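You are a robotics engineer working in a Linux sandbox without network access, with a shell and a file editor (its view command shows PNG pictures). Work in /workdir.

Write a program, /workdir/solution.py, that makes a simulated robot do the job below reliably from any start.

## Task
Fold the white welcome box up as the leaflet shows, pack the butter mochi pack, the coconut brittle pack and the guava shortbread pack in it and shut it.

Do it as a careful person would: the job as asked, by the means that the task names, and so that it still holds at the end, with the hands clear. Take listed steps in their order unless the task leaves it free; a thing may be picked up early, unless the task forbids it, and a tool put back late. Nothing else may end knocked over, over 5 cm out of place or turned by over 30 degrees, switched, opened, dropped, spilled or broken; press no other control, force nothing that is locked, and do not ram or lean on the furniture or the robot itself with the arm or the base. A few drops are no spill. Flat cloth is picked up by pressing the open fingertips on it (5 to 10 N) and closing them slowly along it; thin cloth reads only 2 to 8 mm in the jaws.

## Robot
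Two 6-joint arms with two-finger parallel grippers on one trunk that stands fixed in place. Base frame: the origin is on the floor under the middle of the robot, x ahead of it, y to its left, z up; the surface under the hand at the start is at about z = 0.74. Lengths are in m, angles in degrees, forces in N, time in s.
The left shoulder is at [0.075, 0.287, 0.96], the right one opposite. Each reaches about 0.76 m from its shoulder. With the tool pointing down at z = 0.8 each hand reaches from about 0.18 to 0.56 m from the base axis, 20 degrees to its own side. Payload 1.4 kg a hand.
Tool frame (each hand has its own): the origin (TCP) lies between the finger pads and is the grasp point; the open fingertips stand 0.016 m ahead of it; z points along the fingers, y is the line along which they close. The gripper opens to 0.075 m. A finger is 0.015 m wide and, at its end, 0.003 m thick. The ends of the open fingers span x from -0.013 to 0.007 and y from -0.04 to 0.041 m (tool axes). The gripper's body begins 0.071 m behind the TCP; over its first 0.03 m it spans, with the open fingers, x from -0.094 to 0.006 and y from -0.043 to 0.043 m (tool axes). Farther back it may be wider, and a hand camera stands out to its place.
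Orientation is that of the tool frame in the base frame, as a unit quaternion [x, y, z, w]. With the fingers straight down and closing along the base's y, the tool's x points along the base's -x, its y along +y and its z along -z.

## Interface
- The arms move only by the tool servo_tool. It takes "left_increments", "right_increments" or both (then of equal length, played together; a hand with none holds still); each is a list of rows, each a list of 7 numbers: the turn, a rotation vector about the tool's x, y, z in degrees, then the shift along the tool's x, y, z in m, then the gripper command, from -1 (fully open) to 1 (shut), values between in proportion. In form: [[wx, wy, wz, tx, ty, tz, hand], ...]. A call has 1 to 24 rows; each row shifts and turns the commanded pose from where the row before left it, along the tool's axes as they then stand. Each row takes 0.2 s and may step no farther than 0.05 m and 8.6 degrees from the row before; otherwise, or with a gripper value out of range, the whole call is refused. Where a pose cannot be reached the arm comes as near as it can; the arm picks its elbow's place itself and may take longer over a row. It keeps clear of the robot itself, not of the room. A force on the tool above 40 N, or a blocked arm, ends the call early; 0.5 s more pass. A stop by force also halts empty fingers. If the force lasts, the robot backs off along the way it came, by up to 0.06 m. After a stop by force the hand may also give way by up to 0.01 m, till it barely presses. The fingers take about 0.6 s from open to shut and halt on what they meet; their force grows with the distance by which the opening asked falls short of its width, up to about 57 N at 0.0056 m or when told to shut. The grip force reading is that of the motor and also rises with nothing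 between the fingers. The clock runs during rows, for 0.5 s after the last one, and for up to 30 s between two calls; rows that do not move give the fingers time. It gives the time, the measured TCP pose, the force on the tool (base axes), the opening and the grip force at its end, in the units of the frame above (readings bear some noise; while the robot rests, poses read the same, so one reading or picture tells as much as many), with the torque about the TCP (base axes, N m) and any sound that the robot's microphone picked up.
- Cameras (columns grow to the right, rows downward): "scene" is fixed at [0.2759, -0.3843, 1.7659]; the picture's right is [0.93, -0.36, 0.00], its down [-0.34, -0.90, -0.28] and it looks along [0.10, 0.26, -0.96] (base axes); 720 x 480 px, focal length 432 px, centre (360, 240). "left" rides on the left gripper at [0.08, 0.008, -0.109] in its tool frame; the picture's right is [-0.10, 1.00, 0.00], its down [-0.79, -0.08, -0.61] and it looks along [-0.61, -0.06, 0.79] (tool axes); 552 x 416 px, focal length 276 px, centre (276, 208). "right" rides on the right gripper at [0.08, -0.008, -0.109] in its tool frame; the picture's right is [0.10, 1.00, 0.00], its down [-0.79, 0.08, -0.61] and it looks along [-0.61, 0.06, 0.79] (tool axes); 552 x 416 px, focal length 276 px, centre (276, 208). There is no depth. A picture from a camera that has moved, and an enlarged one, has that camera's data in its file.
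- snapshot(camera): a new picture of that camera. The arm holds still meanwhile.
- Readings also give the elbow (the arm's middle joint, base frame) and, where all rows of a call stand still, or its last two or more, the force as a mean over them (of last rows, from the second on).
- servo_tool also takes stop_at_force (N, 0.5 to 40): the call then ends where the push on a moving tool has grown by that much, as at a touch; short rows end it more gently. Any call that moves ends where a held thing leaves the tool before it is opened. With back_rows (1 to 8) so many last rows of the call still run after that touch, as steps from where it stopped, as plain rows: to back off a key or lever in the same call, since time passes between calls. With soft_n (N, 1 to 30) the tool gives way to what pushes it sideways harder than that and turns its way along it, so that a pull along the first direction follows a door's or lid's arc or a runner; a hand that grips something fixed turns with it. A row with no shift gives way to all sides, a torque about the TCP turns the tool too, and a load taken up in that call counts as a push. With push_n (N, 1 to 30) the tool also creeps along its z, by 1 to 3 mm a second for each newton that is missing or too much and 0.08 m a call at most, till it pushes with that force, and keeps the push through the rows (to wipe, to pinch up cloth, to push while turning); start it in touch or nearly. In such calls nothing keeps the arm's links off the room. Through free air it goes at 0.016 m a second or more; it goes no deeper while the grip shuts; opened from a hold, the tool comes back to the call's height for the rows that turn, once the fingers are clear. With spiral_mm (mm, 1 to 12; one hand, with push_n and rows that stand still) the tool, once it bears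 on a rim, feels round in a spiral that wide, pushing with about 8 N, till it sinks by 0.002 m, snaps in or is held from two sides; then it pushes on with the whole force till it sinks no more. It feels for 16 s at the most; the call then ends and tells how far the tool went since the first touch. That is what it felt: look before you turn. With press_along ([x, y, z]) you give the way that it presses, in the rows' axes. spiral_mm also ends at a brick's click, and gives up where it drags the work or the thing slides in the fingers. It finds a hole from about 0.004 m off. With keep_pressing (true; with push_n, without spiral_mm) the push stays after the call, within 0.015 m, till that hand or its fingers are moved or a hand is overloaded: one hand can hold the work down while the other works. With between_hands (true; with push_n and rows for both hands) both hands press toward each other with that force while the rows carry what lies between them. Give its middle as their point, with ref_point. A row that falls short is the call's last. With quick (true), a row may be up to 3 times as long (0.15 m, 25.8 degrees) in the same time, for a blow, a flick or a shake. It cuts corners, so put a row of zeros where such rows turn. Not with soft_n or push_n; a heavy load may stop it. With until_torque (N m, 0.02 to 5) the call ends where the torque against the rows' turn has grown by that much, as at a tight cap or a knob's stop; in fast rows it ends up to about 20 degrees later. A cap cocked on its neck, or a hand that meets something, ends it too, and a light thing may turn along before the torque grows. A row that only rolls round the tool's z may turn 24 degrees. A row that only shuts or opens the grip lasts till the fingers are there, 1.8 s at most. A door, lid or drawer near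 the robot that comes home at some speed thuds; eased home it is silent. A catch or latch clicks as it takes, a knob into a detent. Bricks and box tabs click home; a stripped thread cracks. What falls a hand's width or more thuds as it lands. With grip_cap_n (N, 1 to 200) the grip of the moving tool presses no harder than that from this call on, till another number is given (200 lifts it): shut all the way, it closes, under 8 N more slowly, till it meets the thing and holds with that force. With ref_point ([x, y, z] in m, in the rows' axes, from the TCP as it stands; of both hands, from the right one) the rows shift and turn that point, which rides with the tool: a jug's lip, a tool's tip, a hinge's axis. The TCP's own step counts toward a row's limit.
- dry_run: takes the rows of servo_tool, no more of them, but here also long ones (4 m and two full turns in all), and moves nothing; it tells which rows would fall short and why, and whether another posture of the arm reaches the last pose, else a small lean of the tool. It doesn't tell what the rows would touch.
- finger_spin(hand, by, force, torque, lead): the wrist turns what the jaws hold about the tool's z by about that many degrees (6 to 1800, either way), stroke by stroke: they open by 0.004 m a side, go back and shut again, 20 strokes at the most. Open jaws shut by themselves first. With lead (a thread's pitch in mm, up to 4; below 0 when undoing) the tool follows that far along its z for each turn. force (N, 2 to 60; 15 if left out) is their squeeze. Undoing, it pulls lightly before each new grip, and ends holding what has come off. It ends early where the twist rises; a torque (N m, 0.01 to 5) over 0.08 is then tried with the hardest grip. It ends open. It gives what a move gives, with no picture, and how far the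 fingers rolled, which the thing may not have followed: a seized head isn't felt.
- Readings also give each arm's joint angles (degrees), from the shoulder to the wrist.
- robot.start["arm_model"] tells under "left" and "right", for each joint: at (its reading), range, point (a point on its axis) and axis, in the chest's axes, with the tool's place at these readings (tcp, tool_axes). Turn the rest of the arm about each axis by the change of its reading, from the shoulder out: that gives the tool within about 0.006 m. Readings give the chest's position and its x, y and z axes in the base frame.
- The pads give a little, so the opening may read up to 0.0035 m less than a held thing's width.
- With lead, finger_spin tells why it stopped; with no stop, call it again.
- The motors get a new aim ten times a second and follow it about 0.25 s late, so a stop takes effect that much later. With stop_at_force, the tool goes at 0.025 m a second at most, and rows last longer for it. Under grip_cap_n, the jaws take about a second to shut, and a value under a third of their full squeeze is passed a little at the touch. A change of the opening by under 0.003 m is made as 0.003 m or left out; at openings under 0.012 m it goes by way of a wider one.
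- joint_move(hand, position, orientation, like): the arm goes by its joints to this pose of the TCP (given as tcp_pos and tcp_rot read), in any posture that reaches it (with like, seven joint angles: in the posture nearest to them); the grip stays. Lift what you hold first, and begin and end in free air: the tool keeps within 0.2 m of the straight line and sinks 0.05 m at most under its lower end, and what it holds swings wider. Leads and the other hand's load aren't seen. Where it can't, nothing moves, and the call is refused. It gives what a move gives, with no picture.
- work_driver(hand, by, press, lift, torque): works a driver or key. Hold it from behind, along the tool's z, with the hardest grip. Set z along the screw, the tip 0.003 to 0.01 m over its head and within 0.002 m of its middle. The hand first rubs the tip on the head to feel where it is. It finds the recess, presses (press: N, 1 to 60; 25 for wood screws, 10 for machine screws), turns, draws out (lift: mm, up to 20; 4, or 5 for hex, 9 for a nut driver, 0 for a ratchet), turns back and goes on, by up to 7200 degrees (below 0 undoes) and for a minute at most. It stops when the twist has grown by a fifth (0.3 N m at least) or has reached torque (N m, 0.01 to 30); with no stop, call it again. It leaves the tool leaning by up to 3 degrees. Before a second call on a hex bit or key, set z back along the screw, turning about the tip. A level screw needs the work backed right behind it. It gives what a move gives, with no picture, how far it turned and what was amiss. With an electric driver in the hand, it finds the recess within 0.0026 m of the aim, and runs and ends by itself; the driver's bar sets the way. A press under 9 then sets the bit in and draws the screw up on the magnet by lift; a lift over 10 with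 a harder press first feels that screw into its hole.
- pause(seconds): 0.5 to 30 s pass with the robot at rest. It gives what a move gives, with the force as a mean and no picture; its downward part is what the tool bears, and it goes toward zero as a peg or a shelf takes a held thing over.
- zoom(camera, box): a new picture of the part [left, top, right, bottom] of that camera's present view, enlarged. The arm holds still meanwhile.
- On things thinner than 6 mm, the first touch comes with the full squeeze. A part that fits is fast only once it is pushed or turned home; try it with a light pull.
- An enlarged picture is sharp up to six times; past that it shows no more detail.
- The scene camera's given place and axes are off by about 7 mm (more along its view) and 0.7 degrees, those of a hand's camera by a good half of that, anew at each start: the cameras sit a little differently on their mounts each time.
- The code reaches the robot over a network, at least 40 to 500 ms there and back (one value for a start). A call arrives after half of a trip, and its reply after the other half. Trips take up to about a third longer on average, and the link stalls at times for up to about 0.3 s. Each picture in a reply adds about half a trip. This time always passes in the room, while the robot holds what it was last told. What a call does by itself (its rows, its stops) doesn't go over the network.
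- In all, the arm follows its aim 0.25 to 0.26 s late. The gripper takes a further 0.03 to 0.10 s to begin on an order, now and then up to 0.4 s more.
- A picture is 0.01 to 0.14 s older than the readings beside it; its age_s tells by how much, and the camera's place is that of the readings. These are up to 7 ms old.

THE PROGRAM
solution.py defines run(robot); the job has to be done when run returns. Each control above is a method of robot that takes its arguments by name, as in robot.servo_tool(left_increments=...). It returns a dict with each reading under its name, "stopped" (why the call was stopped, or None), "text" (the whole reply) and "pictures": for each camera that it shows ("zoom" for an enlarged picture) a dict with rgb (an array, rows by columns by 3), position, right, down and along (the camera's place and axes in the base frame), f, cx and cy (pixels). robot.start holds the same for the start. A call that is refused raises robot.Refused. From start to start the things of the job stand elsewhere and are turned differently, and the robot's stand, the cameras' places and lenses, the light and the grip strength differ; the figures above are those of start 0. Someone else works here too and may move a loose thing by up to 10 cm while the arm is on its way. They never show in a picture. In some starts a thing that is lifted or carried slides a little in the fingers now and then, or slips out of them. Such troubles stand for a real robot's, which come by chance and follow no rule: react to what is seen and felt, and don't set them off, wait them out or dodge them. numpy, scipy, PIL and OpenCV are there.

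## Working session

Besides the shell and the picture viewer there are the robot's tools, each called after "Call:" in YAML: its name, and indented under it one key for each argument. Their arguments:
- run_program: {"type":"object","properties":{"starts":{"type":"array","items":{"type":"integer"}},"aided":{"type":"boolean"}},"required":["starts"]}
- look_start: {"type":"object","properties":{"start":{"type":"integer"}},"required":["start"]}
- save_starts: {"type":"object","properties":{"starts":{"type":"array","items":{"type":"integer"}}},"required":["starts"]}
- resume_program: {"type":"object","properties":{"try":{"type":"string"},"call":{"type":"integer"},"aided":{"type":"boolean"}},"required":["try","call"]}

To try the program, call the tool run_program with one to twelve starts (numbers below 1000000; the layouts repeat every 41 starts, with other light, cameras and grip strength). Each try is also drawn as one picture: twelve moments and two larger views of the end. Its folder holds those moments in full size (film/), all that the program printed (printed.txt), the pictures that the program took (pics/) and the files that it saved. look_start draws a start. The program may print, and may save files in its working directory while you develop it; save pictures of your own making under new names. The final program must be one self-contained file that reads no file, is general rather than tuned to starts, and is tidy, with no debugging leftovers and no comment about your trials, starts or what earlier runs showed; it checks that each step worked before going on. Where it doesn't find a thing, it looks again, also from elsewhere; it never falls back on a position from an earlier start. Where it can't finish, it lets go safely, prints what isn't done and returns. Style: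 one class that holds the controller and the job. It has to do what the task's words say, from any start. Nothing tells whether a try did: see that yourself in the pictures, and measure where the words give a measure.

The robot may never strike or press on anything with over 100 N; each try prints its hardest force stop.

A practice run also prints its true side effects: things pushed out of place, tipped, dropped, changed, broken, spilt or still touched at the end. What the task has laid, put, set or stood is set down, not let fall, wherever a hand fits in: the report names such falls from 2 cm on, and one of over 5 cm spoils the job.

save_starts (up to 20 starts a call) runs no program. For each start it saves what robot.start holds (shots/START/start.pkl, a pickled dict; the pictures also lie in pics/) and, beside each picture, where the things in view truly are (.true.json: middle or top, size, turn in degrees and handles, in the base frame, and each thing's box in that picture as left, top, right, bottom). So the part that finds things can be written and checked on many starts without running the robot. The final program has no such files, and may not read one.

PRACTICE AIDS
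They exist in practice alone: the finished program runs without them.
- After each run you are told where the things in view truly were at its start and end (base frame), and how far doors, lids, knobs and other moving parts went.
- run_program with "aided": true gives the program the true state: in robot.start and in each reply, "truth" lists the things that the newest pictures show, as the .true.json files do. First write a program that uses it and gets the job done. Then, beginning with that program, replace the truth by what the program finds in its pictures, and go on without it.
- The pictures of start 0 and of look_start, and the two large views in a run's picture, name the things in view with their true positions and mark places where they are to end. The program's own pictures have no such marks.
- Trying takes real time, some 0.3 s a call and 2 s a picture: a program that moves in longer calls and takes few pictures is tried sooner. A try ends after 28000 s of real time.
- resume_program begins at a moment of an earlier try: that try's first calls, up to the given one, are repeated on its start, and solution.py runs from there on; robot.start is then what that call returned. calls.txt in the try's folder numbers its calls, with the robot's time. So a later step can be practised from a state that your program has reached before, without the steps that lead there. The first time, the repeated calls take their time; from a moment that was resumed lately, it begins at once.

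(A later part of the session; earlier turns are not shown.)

```bash
cd /workdir/dev; wc -l *.py; cat box.py
```

```text
   472 arms.py
   383 arms_v1.py
   430 arms_v2.py
   450 arms_v3.py
   661 box.py
   348 box_v1.py
   643 box_v2.py
    26 dbg.py
    53 exp_flat.py
    25 exp_views.py
   386 eyes.py
    47 fake.py
   172 fit.py
    21 geo.py
   784 job.py
   642 job_v1.py
   784 job_v2.py
    32 kin.py
   171 lib.py
    10 mont.py
     6 off.py
    20 outline.py
    28 reach.py
    14 rect.py
    96 runner.py
     6 stub_main.py
    23 t_cal.py
    20 t_cal2.py
    27 t_cal3.py
    22 t_cal4.py
    14 t_col.py
    21 t_conv.py
    47 t_design.py
    13 t_dry.py
    21 t_first.py
    15 t_fit.py
    24 t_kin.py
     8 t_look.py
    19 t_loose.py
     7 t_merit.py
    31 t_outline.py
    14 t_pack.py
     9 t_route.py
     9 t_search.py
    10 t_shelf.py
    15 t_sweep.py
    24 t_tips.py
    13 top.py
    51 vis.py
  7167 total
from arms import *


def finger_points():
    """Points on the two shut fingers, in the tool's axes, from the middle of their tips."""
    back = np.arange(0, 0.07, 0.002)
    return np.array([(x, side * (0.003 + 0.21 * b), -b) for b in back
                     for x in (0.007, -0.008 - 0.7 * b) for side in (-1, 1)])


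def gripper_points(opening):
    """Points on the gripper and its camera (mm), in the tool's axes, from the middle of the fingertips."""
    fingers = [(x, side * (opening / 2 + 3 + 0.21 * b), -b) for b in range(0, 90, 3)
               for x in np.linspace(7, -10 - 0.9 * b, 5) for side in (-1, 1)]
    return np.array(fingers + [(x, y, -112) for x in range(40, 101, 5) for y in (-22, 22)])


def pack_pose(place, grip, up=0.0):
    """The tool's pose for a pack at this place; the grip is its pitch, its lean and its shift along the pack."""
    pitch, lean, shift = grip
    axes = turn(UP, place[2])
    rot = axes @ spin([lean, 0, 0]) @ spin([0, pitch, 0]) @ frame(-UP, np.array([1.0, 0, 0]))
    height = max(7, 3 + 30 * abs(sin(lean))) + 7 * abs(sin(pitch)) + up
    return (np.r_[place[:2], height] + axes @ [shift, 0, 0]) * MM + UP * TABLE - rot[:, 2] * TIP, rot


class Box(Arms):
    def pinch(self, name, over, dwell):
        """Pins a panel's parent with one finger and works the panel up with the other.

        A low panel is taken by its free edge and rocked up; one that stands is folded over and held there."""
        hand = "right"
        _, point, outward, depth = CREASES[name]
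        angle = self.angle(name)
        flat, low = angle < 9, angle < 35
        inset = 6 if flat else min(66 - depth * max(cos(angle - 8), 0), depth + 8)
        opening = depth + 13 if flat else 75
        level = -0.5 - np.degrees(CARD / opening) if flat else 0
        steepest = 32 if self.along(*outward)[0] < -0.7 else 38 if flat else 44

        def pose(lean, width, pitch, side, up=0.0):
            inward = -self.along(*outward)
            axis = np.cross(UP, inward)
            rot = turn(axis, lean) @ turn(inward, pitch) @ frame(-UP, side * axis)
            middle = self.at(*point, CARD + up) + (inward * inset - turn(axis, lean) @ inward * width / 2) * MM
            return middle - rot @ [0.007 if side * pitch < 0 else -0.008 if pitch else 0, 0, TIP], rot

        def ease(grip):
            ends = pose(level, opening, *grip, 15), pose(steepest, depth, *grip)
            return min(self.room(hand, ends), 4) - abs(grip[0]) / 20 + 0.01 * self.room(hand, ends[:1])

        pitches = (0, 8, -8) if flat else (0, 12, -12, 24, -24)
        grip = max(((pitch, side) for pitch in pitches for side in (1, -1)), key=ease)
        self.approach(hand, lambda: pose(level, opening, *grip, 4), opening)
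        up = (self.touch(hand) - pose(level, opening, *grip)[0][2]) / MM
        self.note(name, grip, "ease %.1f up %.1f" % (ease(grip), up))
        load, pivot = 25, self.at(*point, CARD) - self.along(*outward) * inset * MM

        def pressed(lean, width, shove=0.0, short=0.0):
            """The tool leant about its pinned finger, with the jaws told to close this much past the width."""
            push = -load * UP - shove * self.along(*outward)
            return (*self.bearing(hand, *pose(lean, width, *grip, up), push, pivot), width - short)

        def press(*step, gain=0.15, **options):
            nonlocal up
            self.move(hand, [pressed(*step)], **options)
            up = np.clip(up - gain * (load - self.force(hand)[2]), -8, 12)
            self.trace(name, step[0])

        up += 7
        for count in (3, 1, 1):
            press(level, opening, gain=0.3, count=count, grip_cap_n=200)
        if low:
            for _ in range(6):
                before = self.width(hand)
                press(level, before - 2, 0, 8, count=2, grip_cap_n=14)
                if before - self.width(hand) < 1:
                    break
            pinned, leans = self.width(hand) - depth * cos(angle), np.linspace(0, steepest - level, 9)[1:]
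            rises = np.minimum(depth * sin(angle) + pinned * sin(leans), depth)
            widths = pinned * cos(leans) + np.sqrt(depth ** 2 - rises ** 2) - leans / 9
            self.move(hand, [pressed(level + lean, width, 5, 8) for lean, width in zip(leans, widths)], sweep=4.5)
            lean = steepest
        else:
            for bend in np.linspace(30, over, 8):
                x, z = 0.75 * depth * cos(bend) + inset, 0.75 * depth * sin(bend) - CARD
                x = max(x, 9)
                lean = np.clip(np.degrees(np.arctan2(z, x)), 0, steepest)
                press(lean, x / cos(lean), np.interp(bend, (50, 110, 150, 175), (0, 9, 9, 5)), count=2, grip_cap_n=30)
        self.wait(4 if low else dwell)
        self.trace(name, 99)
        load = 16
        self.move(hand, [pressed(lean, width, 2) for width in np.linspace(self.width(hand), 75, 6)[1:]], grip_cap_n=200)
        self.lift(hand, 20)
        self.measure(hand, min(point[1] + 60 * (not low), 250), name, upright=not low)
        print()

    def crease(self, name, x, over, dwell, rest):
        """With the box at this x, folds a panel up from the desk and bends it over, so that it stays standing."""
        for attempt in range(7):
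            self.station(x, 25 if attempt else 10)
            self.pinch(name, over, dwell)
            if self.angle(name) > rest:
                return
        raise RuntimeError("the %s would not fold up" % name)

    def station(self, x, within=10):
        """Brings the box to this x in its row, square to the robot as soon as it has a wall to be moved by."""
        centre = np.array([x, self.row])
        if self.angle("right side") > 55:
            self.carry(centre, 180, within)
        else:
            self.slide(centre, max(within, 18))

    def slide(self, centre, within):
        """Slides the flat blank over the table with two fingertips pressed on its base."""
        hand = "right"
        for _ in range(3):
            if np.linalg.norm(centre - self.shape[:2] * MM) < within * MM:
                return
            self.approach(hand, lambda: (self.at(25, 0, 8) + UP * TIP, frame(-UP, self.along(1, 0))), 75)
            self.touch(hand)
            p, rot = self.pose(hand)
            way = np.r_[centre - self.shape[:2] * MM, 0]
            length = np.linalg.norm(way) / MM
            twist = np.clip(wrap(180 - self.shape[2]), -0.3 * length, 0.3 * length)
            self.move(hand, [self.bearing(hand, p, rot, -20 * UP)])
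            self.move(hand, [self.bearing(hand, p + way * s, turn(UP, twist * s) @ rot, 12 * unit(way) - 20 * UP)
                             for s in np.linspace(0, 1.1, 7)], count=2)
            self.trace("right side", 0)
            self.shape[:3] += *(self.pose(hand)[0] - p)[:2] / MM, twist / 2
            self.lift(hand, 80)
            self.look(hand)

    def carry(self, centre, yaw, within):
        """Moves the box over the table by the side wall that faces the robot."""
        hand = "right"

        def poses(side):
            way, twist = np.r_[centre - self.shape[:2] * MM, 0], wrap(yaw - self.shape[2])
            p, middle = self.at(88.5, 0, 18) + UP * TIP, self.at(0, 0)
            return [(middle + way * s + turn(UP, twist * s) @ (p - middle),
                     turn(UP, twist * s) @ frame(-UP, self.along(0, side))) for s in np.linspace(0, 1, 6)]

        for _ in range(3):
            if np.linalg.norm(centre / MM - self.shape[:2]) < within and abs(wrap(yaw - self.shape[2])) < within / 2:
                return
            side = max((1, -1), key=lambda side: self.room(hand, poses(side)))
            self.approach(hand, lambda: (poses(side)[0][0] + self.along(1, 0) * 6 * MM, poses(side)[0][1]), 40)
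            self.move(hand, [(*poses(side)[0], 0)], count=6, grip_cap_n=25)
            if self.width(hand) > 1:
                self.move(hand, poses(side), step=0.012, sweep=4)
                self.follow(hand, poses(side)[-1:], tries=3, sink=0)
                self.shape[:3] = *centre / MM, yaw
            self.jaws(hand, 30, count=2, grip_cap_n=200)
            self.lift(hand, 50)
            self.measure(hand, 60, "right side")

    def apart(self, hand, poses, least):
        """An orientation, leaning away from the other hand, with which all of poses(orientation) are in reach."""
        side = 1 if hand == "right" else -1
        away = unit((poses(np.eye(3))[0][0] - self.shoulder(hand)) * [1, 1, 0])
        best = -np.inf, None
        for more in range(0, 56, 4):
            rot = frame(self.along(0, side) * -np.tan(np.radians(least)) + away * np.tan(np.radians(more)) - UP,
                        self.along(1, 0))
            way = poses(rot)
            spare = self.room(hand, [(way[0][0] + UP * 45 * MM, way[0][1])] + way)
            if spare > best[0]:
                best = spare + 1, rot
            if spare > 8:
                break
        return best[1]

    def hold(self, hand, x, y):
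        """Pins the base to the table with the shut fingers."""
        def pose(rot):
            return self.at(x, y, CARD + 5) - rot[:, 2] * TIP, rot

        rot = self.apart(hand, lambda rot: [pose(rot)], 18)
        self.approach(hand, lambda: pose(rot), 0)
        self.touch(hand)
        self.bear_down(hand)
        self.trace("right side", 0, hand)

    def withdraw(self, hand):
        """Takes a hand up and out of the other one's way."""
        if self.pose(hand)[0][2] < 0.86:
            self.lift(hand, 70)
        p = self.at(40, 230 if hand == "right" else -320, 200)
        self.hover(hand, p, frame(-UP, self.along(1, 0)), self.opening[hand])

    def bend_over(self, name, over):
        """Pushes a standing side over and down with the shut right fingers, so that it springs back to square."""
        hand, first, depth = "right", min(self.angle(name) - 8, 80), CREASES[name][3]

        def pose(angle, rot, clear=0.0):
            hinge, out, _, normal = self.panel(name, angle)
            radius, points = depth - np.interp(angle, (70, 135), (18, 12)), finger_points() @ rot.T
            points = points[points @ out < (depth + 1 - radius) * MM + max(0, np.min(points @ out))]
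            tip = hinge + (self.along(0, 1) * 50 + out * radius - normal * (CARD / 2 + clear)) * MM
            return tip - normal * np.max(points @ normal) - rot[:, 2] * TIP, rot

        angles = np.linspace(first, 135, 6)[1:]
        rot = self.apart(hand, lambda rot: [pose(first, rot, 7)] + [pose(a, rot) for a in angles], 10)
        self.approach(hand, lambda: pose(first, rot, 7), 0)
        self.follow(hand, [pose(a, rot) for a in angles], name)
        lead = 0.0
        for angle, push in np.linspace((135, 6), (over, 22), 8)[1:]:
            _, out, _, normal = self.panel(name, angle)
            p, lateral = pose(angle, rot)[0], min(push + 2, 18)
            self.move(hand, [self.bearing(hand, p + out * lead, rot, normal * [lateral, lateral, push])], count=2)
            lead = np.clip(lead + 0.5 * (p - self.pose(hand)[0]) @ out, -8 * MM, 8 * MM)
            self.trace(name, angle)
            self.note("%.0f" % (lead / MM))
        self.wait(4)
        self.move(hand, [pose(a, rot, 4) for a in (135, 110, 92)], count=2)
        self.lift(hand)
        front, back = (ear for ear in CREASES if CREASES[ear][0] == name)
        self.shape = self.bent({back: -35})
        self.measure(hand, 90, name, back)
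        self.shape = self.bent({front: self.angle(back)})
        print()

    def fold_ear(self, name, hand, over=160):
        """Sweeps an ear in and far past square with the shut fingers, while the other hand holds the base."""
        wall, (side, end), _, length = CREASES[name]
        sign = np.sign(side)

        def pose(angle, rot, clear=0.0):
            height = np.interp(angle, (0, 60, 150), (12, 22, 11))
            radius = np.interp(angle, (30, 90), (length - 10, 38))
            hinge = self.at(sign * (88 + 45 * cos(self.angle(wall)) * (1 if clear else 0.4)), end, height)
            if sign > 0:
                rot = rot @ turn(UP, -np.sign(end) * np.interp(angle, (30, 150), (-45, 0)))
            else:
                pitch = np.degrees(np.arcsin(rot[:, 2] @ self.along(-1, 0)))
                rot = turn(self.along(0, 1), max(0, np.interp(angle, (20, 100), (0, 25)) - pitch)) @ rot
            fold = turn(UP, sign * np.sign(end) * angle)
            out, normal = fold @ self.along(0, end), fold @ self.along(-sign, 0)
            points = finger_points() @ rot.T
            points = points[points[:, 2] < (48 - height if clear else 42 - height) * MM]
            tip = (hinge + out * (radius * MM - np.mean(points @ out))
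                   - normal * ((CARD / 2 + clear) * MM + np.max(points @ normal)))
            return tip - rot[:, 2] * TIP, rot

        first = min(self.angle(name) - 5, 80)
        angles = np.r_[np.arange(first + 20, over - 8, 24), over, over]
        rot = self.apart(hand, lambda rot: [pose(first, rot, 9)] + [pose(a, rot) for a in angles[::2]], 10)
        self.approach(hand, lambda: pose(first, rot, 9), 0)
        self.follow(hand, [pose(a, rot) for a in angles], name)
        self.move(hand, [pose(a, rot, 4) for a in (120, 85)])
        self.lift(hand, 50)
        self.measure(hand, 1.7 * end, name, upright=False)
        print()

    def front_pose(self, u, z, lean, width, pitch):
        """The left tool with its inner fingertip u inside the front crease and z over the table."""
        rot = turn(self.along(0, 1), pitch) @ turn(self.along(1, 0), lean) @ frame(-UP, self.along(1, 0))
        inner = np.sign(rot[:, 1] @ self.along(0, 1)) * rot[:, 1]
        return self.at(0, u - 91.5, z) - inner * width / 2 * MM - rot[:, 2] * TIP, rot, width

    def front_way(self, rows):
        """The left tool's poses for rows of front_pose, pitched outward as far as the arm needs to reach them."""
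        for pitch in range(0, 44, 4):
            way = [self.front_pose(*row, pitch) for row in rows]
            if self.room("left", way) > 7:
                break
        return way

    def wall_grip(self, y, out=0.0):
        """The right tool's pose for gripping the side wall that faces the robot."""
< truncated lines 324-454 >
...)
        if missing:
            missing -= self.spot_packs(self.overview(np.array([0.45, 0.0, TABLE]), (300, 380)))
        if missing:
            raise RuntimeError("the %s is not to be seen" % " and the ".join(missing))

    def gap(self, goal):
        """How near (mm) the flat blank comes to the packs on its way to this place and turn."""
        way = np.linspace(self.shape[:3], goal, 8)
        rims = np.vstack([RIM_PLACE @ turn(UP, yaw)[:2, :2].T + (x, y) for x, y, yaw in way])
        return min(outside(pack_corners(*entry)[:4, :2], rims).min() for entry in self.places.items())

    def footprint(self, name):
        """The corners of a pack in the box's frame (mm)."""
        return (pack_corners(name, self.places[name])[:4, :2] - self.shape[:2]) @ self.axes()[:2, :2]

    def stowed(self, name):
        """Whether a pack lies square in the box, clear of where the lid's wings and flap will go."""
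        x, y = self.footprint(name).T
        return np.abs(x).max() < 75 and -82 < y.min() and y.max() < 90 and np.ptp(y) < PACKS[name][0][0] + 20

    def slot(self, name):
        """The places where a pack is lowered into the box, behind those that lie there, and to which it is slid."""
        behind = max([-75] + [self.footprint(other)[:, 1].max() for other in PACKS if other != name and self.stowed(other)])
        half = PACKS[name][0][0] / 2
        ys = min(behind + 18 + half, 80 - half), min(behind + 7 + half, 80 - half)
        return [np.r_[self.at(-3, y)[:2] / MM, self.shape[2]] for y in ys]

    def clearance(self, name, pose, opening):
        """How far (mm) the gripper stays from the box and from the packs other than this one."""
        points = (pose[0] + pose[1][:, 2] * TIP) / MM + gripper_points(opening) @ pose[1].T
        gaps = []
        for panel, rot, shift in zip(PANELS, *layout(self.shape)):
            local = (points - shift) @ rot
            gaps.append(np.maximum(outside(outline(panel), local[:, :2]), np.abs(local[:, 2] - CARD / 2) - CARD / 2).min())
        for other in set(PACKS) - {name}:
            corners = pack_corners(other, self.places[other])
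            gaps.append(np.maximum(outside(corners[:4, :2], points[:, :2]), points[:, 2] - corners[4, 2]).min())
        return min(gaps)

    def pack_way(self, start, goal, grip):
        """The tool's poses that carry a pack from place to place: low over the desk, higher over the box's walls."""
        places = np.linspace(start, goal, 3 + int(max(np.linalg.norm((goal - start)[:2]) / 25, abs(goal - start)[2] / 20)))
        near = np.array([outside(pack_corners(next(iter(PACKS)), place)[:4, :2], self.walls()).min() < 35
                         or np.linalg.norm(place[:2] - self.shape[:2]) < 100 for place in places])
        return [pack_pose(place, grip, 61 if high else 32) for place, high in zip(places, near)]

    def walls(self):
        """Points (mm) along the tray's walls."""
        return np.array([self.at(*point)[:2] / MM for s in range(-90, 91, 10) for point in ((s, -92), (s, 90), (88, s), (-88, s))])

    def route(self, name, hand, goals, pitches, leans=(0,), skews=(0,)):
        """The plainest way for this hand to take a pack to one of the goals: hand, grip, start, end and opening.

        Jaws that come down askew turn the pack as they shut."""
        width, best = PACKS[name][0][0], (np.inf, None)
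        choices = [(np.abs(choice) @ [0.1, 0.3, 0.12, 0.14], *choice)
                   for choice in itertools.product(pitches, leans, (0, -21, 21), skews)]
        for (cost, *grip, skew), flip in itertools.product(sorted(choices), (0, 180)):
            start, opening = self.places[name] + [0, 0, flip], width + 18 + abs(skew) / 2
            start += grip[2] * (turn(UP, start[2]) - turn(UP, start[2] + skew))[:, 0] + [0, 0, skew]
            first = pack_pose(start, grip, self.floor(name))
            if cost >= best[0] or self.room(hand, [first, pack_pose(start, grip, 32)]) < 4:
                continue
            free = self.clearance(name, first, opening)
            for (rank, goal), around in itertools.product(enumerate(goals if free > -2 else []), (0, 180)):
                twist = (goal[2] - start[2] + 90) % 180 - 90
                end = np.r_[goal[:2], start[2] + twist - around * np.sign(twist)]
                last, total = pack_pose(end, grip, CARD), cost + 0.8 * max(0, 6 - free) + abs(end - start)[2] / 180 + rank / 6
                if (total < best[0] and self.room(hand, [last]) > 4 and self.clearance(name, last, width + 2) > 1
                        and self.room(hand, [first, *self.pack_way(start, end, grip), last]) > 3):
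                    best = total, (hand, grip, start, end, opening)
        return best[1]

    def plan(self, name):
        """A route for a pack: into the box, or else to the free strip before it, which both hands reach."""
        stages = []
        for y, x in itertools.product((-150, -136, -200), (0, -50, 50, -100)):
            stage = np.r_[self.at(x, y)[:2] / MM, self.shape[2]]
            rim = np.linspace(*pack_corners(name, stage)[[[0, 3], [1, 2]], :2], 9).reshape(-1, 2)
            gaps = [outside(pack_corners(other, self.places[other])[:4, :2], rim).min() for other in set(PACKS) - {name}]
            if min(gaps) > 14 and np.linalg.norm(self.places[name][:2] - stage[:2]) > 25:
                stages.append(stage)
        ways = [(hand, self.slot(name)[:1], (0, 10, -10, 20)) for hand in ("right", "left")]
        ways += [(hand, stages, (0, 12, -12, 24, -24, 34, 44), (0, 10, -10), (0, 22, -22)) for hand in HANDS]
        return next(filter(None, (self.route(name, *way) for way in ways)), None)

    def floor(self, name):
        """How high over the desk a pack lies (mm)."""
        return CARD * (np.abs(self.footprint(name).mean(0)).max() < 80)

    def transfer(self, name, hand, grip, start, end, opening):
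        """Takes a pack with a light grip and sets it down at the end of its route."""
        width = PACKS[name][0][0]
        self.travel(hand, *pack_pose(start, grip, 34 + 8 * self.floor(name)), opening)
        self.follow(hand, [pack_pose(start, grip, self.floor(name) + up) for up in (28, 22, 10, 0)], "descent")
        self.move(hand, [(*self.command[hand], 0)], count=8, grip_cap_n=5)
        self.note("held %.1f" % self.width(hand), self.reading[hand + "_grip_force"])
        if abs(self.width(hand) - width) < 6 and self.move(hand, self.pack_way(start, end, grip), step=0.015, sweep=5):
            ends = [end]
            if np.linalg.norm(end[:2] - self.shape[:2]) < 90:
                self.glance(hand)
                ends = [np.r_[place[:2], end[2] + (place[2] - end[2] + 90) % 180 - 90] for place in self.slot(name)]
            way = [(ends[0], up) for up in (61, 45, 28)] * (len(ends) - 1) + [(ends[0], 12), (ends[-1], 6)]
            self.follow(hand, [pack_pose(place, grip, up) for place, up in way], "descent", tries=2)
            self.follow(hand, [pack_pose(ends[-1], grip, 2 * (len(ends) - 1) - 0.5)], "descent", tries=2)
            self.note("w %.1f F %.0f" % (self.width(hand), self.force(hand)[2]))
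            self.places[name] = ends[-1]
        self.jaws(hand, min(75, max(self.width(hand), width) + 7), count=4)
        self.lift(hand, 70)
        self.hover(hand, *self.command[hand], 75)

    def pack(self):
        """Puts the packs in the box in their order; one that blocks the way goes first."""
        self.station(0.43, 15)
        self.park("right")
        self.survey(PACKS)
        for _ in range(24):
            left = [name for name in PACKS if not self.stowed(name)]
            name, plan = next(((name, plan) for name in left for plan in [self.plan(name)] if plan), (None, None))
            if not plan:
                break
            hand, grip, start = plan[:3]
            self.note(name, hand, grip, start, plan[3])
            self.aside("left" if hand == "right" else "right")
            self.hover(hand, *pack_pose(start, grip), 75)
            if name in self.spot_packs(self.view(hand)):
                plan = self.plan(name)
                if not plan or plan[0] != hand or np.linalg.norm(self.places[name][:2] - start[:2]) > 30:
                    continue
                self.transfer(name, *plan)
                self.glance(hand)
                if name in self.spot_packs(self.view(hand)):
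                    self.note(self.footprint(name).mean(0))
                    print()
                    continue
            self.aside("right")
            self.survey([name])
        if left:
            raise RuntimeError("the %s could not be packed" % " and the ".join(left))

    def aside(self, hand):
        """Parks a hand unless it is far from the box and the packs."""
        if self.pose(hand)[0][1] * (1 if hand == "left" else -1) < 0.36:
            self.park(hand)

    # ---------------------------------------------------------------- shutting

    def fold_flap(self):
        self.row = np.clip(-0.08, self.shape[1] * MM + 0.05, self.shape[1] * MM + 0.12)
        self.aside("left")
        self.crease("lid flap", 0.41, 98, 5, 56)

    def fold_wings(self):
        self.crease("left lid wing", 0.41, 174, 0.5, 87)
        self.crease("right lid wing", 0.44, 174, 0.5, 87)

    def lid_point(self, wall, lid, x, s, out):
        """A point s from the lid's crease and so far out from its inner face, at these angles."""
        rot, shift = (part[PANELS.index("lid")] for part in layout(self.bent({"back wall": wall, "lid": lid})))
        return (rot @ [x, CREASES["lid"][1][1] + s, CARD / 2 + out] + shift) * MM

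    def steady(self):
        """Sets the shut left fingers against the front wall, so that the box cannot slide while the lid goes up."""
        rows = [(-18, 35, 40, 0), (-10, 25, 40, 0), (-3, 25, 40, 0)]
        self.approach("left", lambda: self.front_way(rows)[0], 0)
        self.follow("left", self.front_way(rows)[1:], "lid")

    def raise_lid(self):
        """Stands the back wall and the lid up by the near wing, which swivels between the fingers, so that they stay raised."""
        hand = "right"

        def pose(wall, lean):
            rot = turn(self.along(1, 0), lean * wall / 85) @ frame(-UP, self.along(0, 1))
            return self.lid_point(wall, 0, 82, 105, 28), rot

        self.steady()
        for _ in range(3):
            first, angles = self.angle("back wall"), np.linspace(self.angle("back wall"), 85, 7)
            lean = next((lean for lean in range(55, 25, -5) if self.room(hand, [pose(a, lean) for a in angles]) > 6), 25)
            self.note("lean", lean)
            self.approach(hand, lambda: pose(first, lean), 36, 0.87)
            self.jaws(hand, 0, count=5, grip_cap_n=14)
            if self.width(hand) > 1:
                self.follow(hand, [pose(a, lean) for a in angles[1:]], "lid")
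                self.wait(4)
                self.follow(hand, [pose(a, lean) for a in (65, 45)], "lid")
            self.jaws(hand, 36, count=3, grip_cap_n=200)
            p, rot = self.command[hand]
            self.move(hand, [(p - rot[:, 2] * 50 * MM, rot)])
            self.measure(hand, 230, "back wall")
            if self.angle("back wall") > 13:
                return
        raise RuntimeError("the lid would not stay raised")

    def lid_pose(self, wall, lid, clear=0.0):
        """The right tool with its shut fingers on the lid's outer face."""
        total = wall + lid
        rot = turn(self.along(1, 0), np.interp(total, (15, 50, 90, 160), (-50, -42, -25, -28))) @ frame(-UP, self.along(1, 0))
        s = np.interp(total, (15, 45, 90, 150), (150, 140, 120, 95))
        hinge = self.lid_point(wall, lid, 0, 0, 0)
        out, normal = unit(self.lid_point(wall, lid, 0, 1, 0) - hinge), unit(self.lid_point(wall, lid, 0, 0, 1) - hinge)
        rot = self.eased("right", hinge + out * s * MM + UP * 0.03, rot)
        near = finger_points() @ rot.T
        near = near[near @ out < (174 - s) * MM + max(0, np.min(near @ out))]
        tip = hinge + out * s * MM - normal * ((CARD / 2 + clear) * MM + np.max(near @ normal))
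        return tip - rot[:, 2] * TIP, rot

    def swing_lid(self):
        """Goes under the raised lid with the right fingers and pushes it over, till it stands ajar over the box."""
        hand, wall, lid = "right", self.angle("back wall"), self.angle("lid")
        p, rot = self.lid_pose(wall, lid, 10)
        self.travel(hand, p + self.along(0, 1) * 42 * MM, rot, 0, 0.91)
        self.follow(hand, [(p, rot)], "lid")
        self.follow(hand, [self.lid_pose(wall + (90 - wall) * s, lid + (30 - lid) * s) for s in np.linspace(0, 1, 8)], "lid")
        self.follow(hand, [self.lid_pose(90, a) for a in (40, 50, 58, 66)], "lid")
        self.shape = self.bent({"back wall": 90, "lid": 66})

    def tuck_way(self, rows):
        """The left tool's poses for rows of: y and z of the outer fingertip, y of the inner one, the lid's slope under it."""
        def pose(y, z, inner, slope, pitch):
            top = 51.2 + (91.5 - inner) * np.tan(np.radians(slope))
            lean, width = np.degrees(np.arctan2(top - z, inner - y)), np.hypot(top - z, inner - y)
            return self.front_pose(inner + 91.5, top + 7.5 * sin(pitch), lean, width, pitch)

        for pitch in range(0, 44, 4):
            way = [pose(*row, pitch) for row in rows]
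            if self.room("left", way) > 7:
                break
        return way

    def shut_lid(self):
        """One left finger holds the lid down while the other tucks the flap in; the right fingers back the box up."""
        rows = [(-190, 122, -122, 24), (-119, 120, -51, 33), (-118, 98, -48, 26), (-118, 80, -47, 20),
                (-96, 66, -35, 18.5), (-80, 61, -26, 17.5), (-68, 60, -20, 17),
                (-70, 59, -20, 13), (-77, 59, -22, 9), (-88, 60, -26, 4), (-100, 57, -31, 0)]
        p, rot = self.pose("left")
        self.move("left", [(p + UP * 2 * MM, rot), (p - rot[:, 2] * 60 * MM, rot)], count=2)
        self.travel("left", *self.tuck_way(rows)[0], 0.88)
        self.glance("left", "lid")
        way = self.tuck_way(rows)
        self.follow("left", way[1:4], "lid")
        self.state()
        p, rot = self.pose("right")
        self.move("right", [(p + UP * 25 * MM, rot), (p + UP * 25 * MM + self.along(0, 1) * 0.1, rot)])
        rot = self.eased("right", self.at(0, 100, 80), turn(self.along(1, 0), -35) @ frame(-UP, self.along(1, 0)))
        self.follow("right", [(self.at(0, y, z) - rot[:, 2] * TIP, rot) for y, z in ((125, 60), (118, 38), (104, 38), (95, 38))], "lid")
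        self.state()
        self.follow("left", way[4:7], "lid", tries=2)
        self.follow("left", way[7:], "lid")
        self.state()
        self.wait(8)
        self.lift("left", 80)
        self.shift("right", self.along(0, 1) * 0.03)
        self.lift("right", 80)
        self.shape = self.bent({"lid": 90, "lid flap": 88})
        self.park("right")
        self.wait(20)
        self.measure("left", -60, "lid")
```

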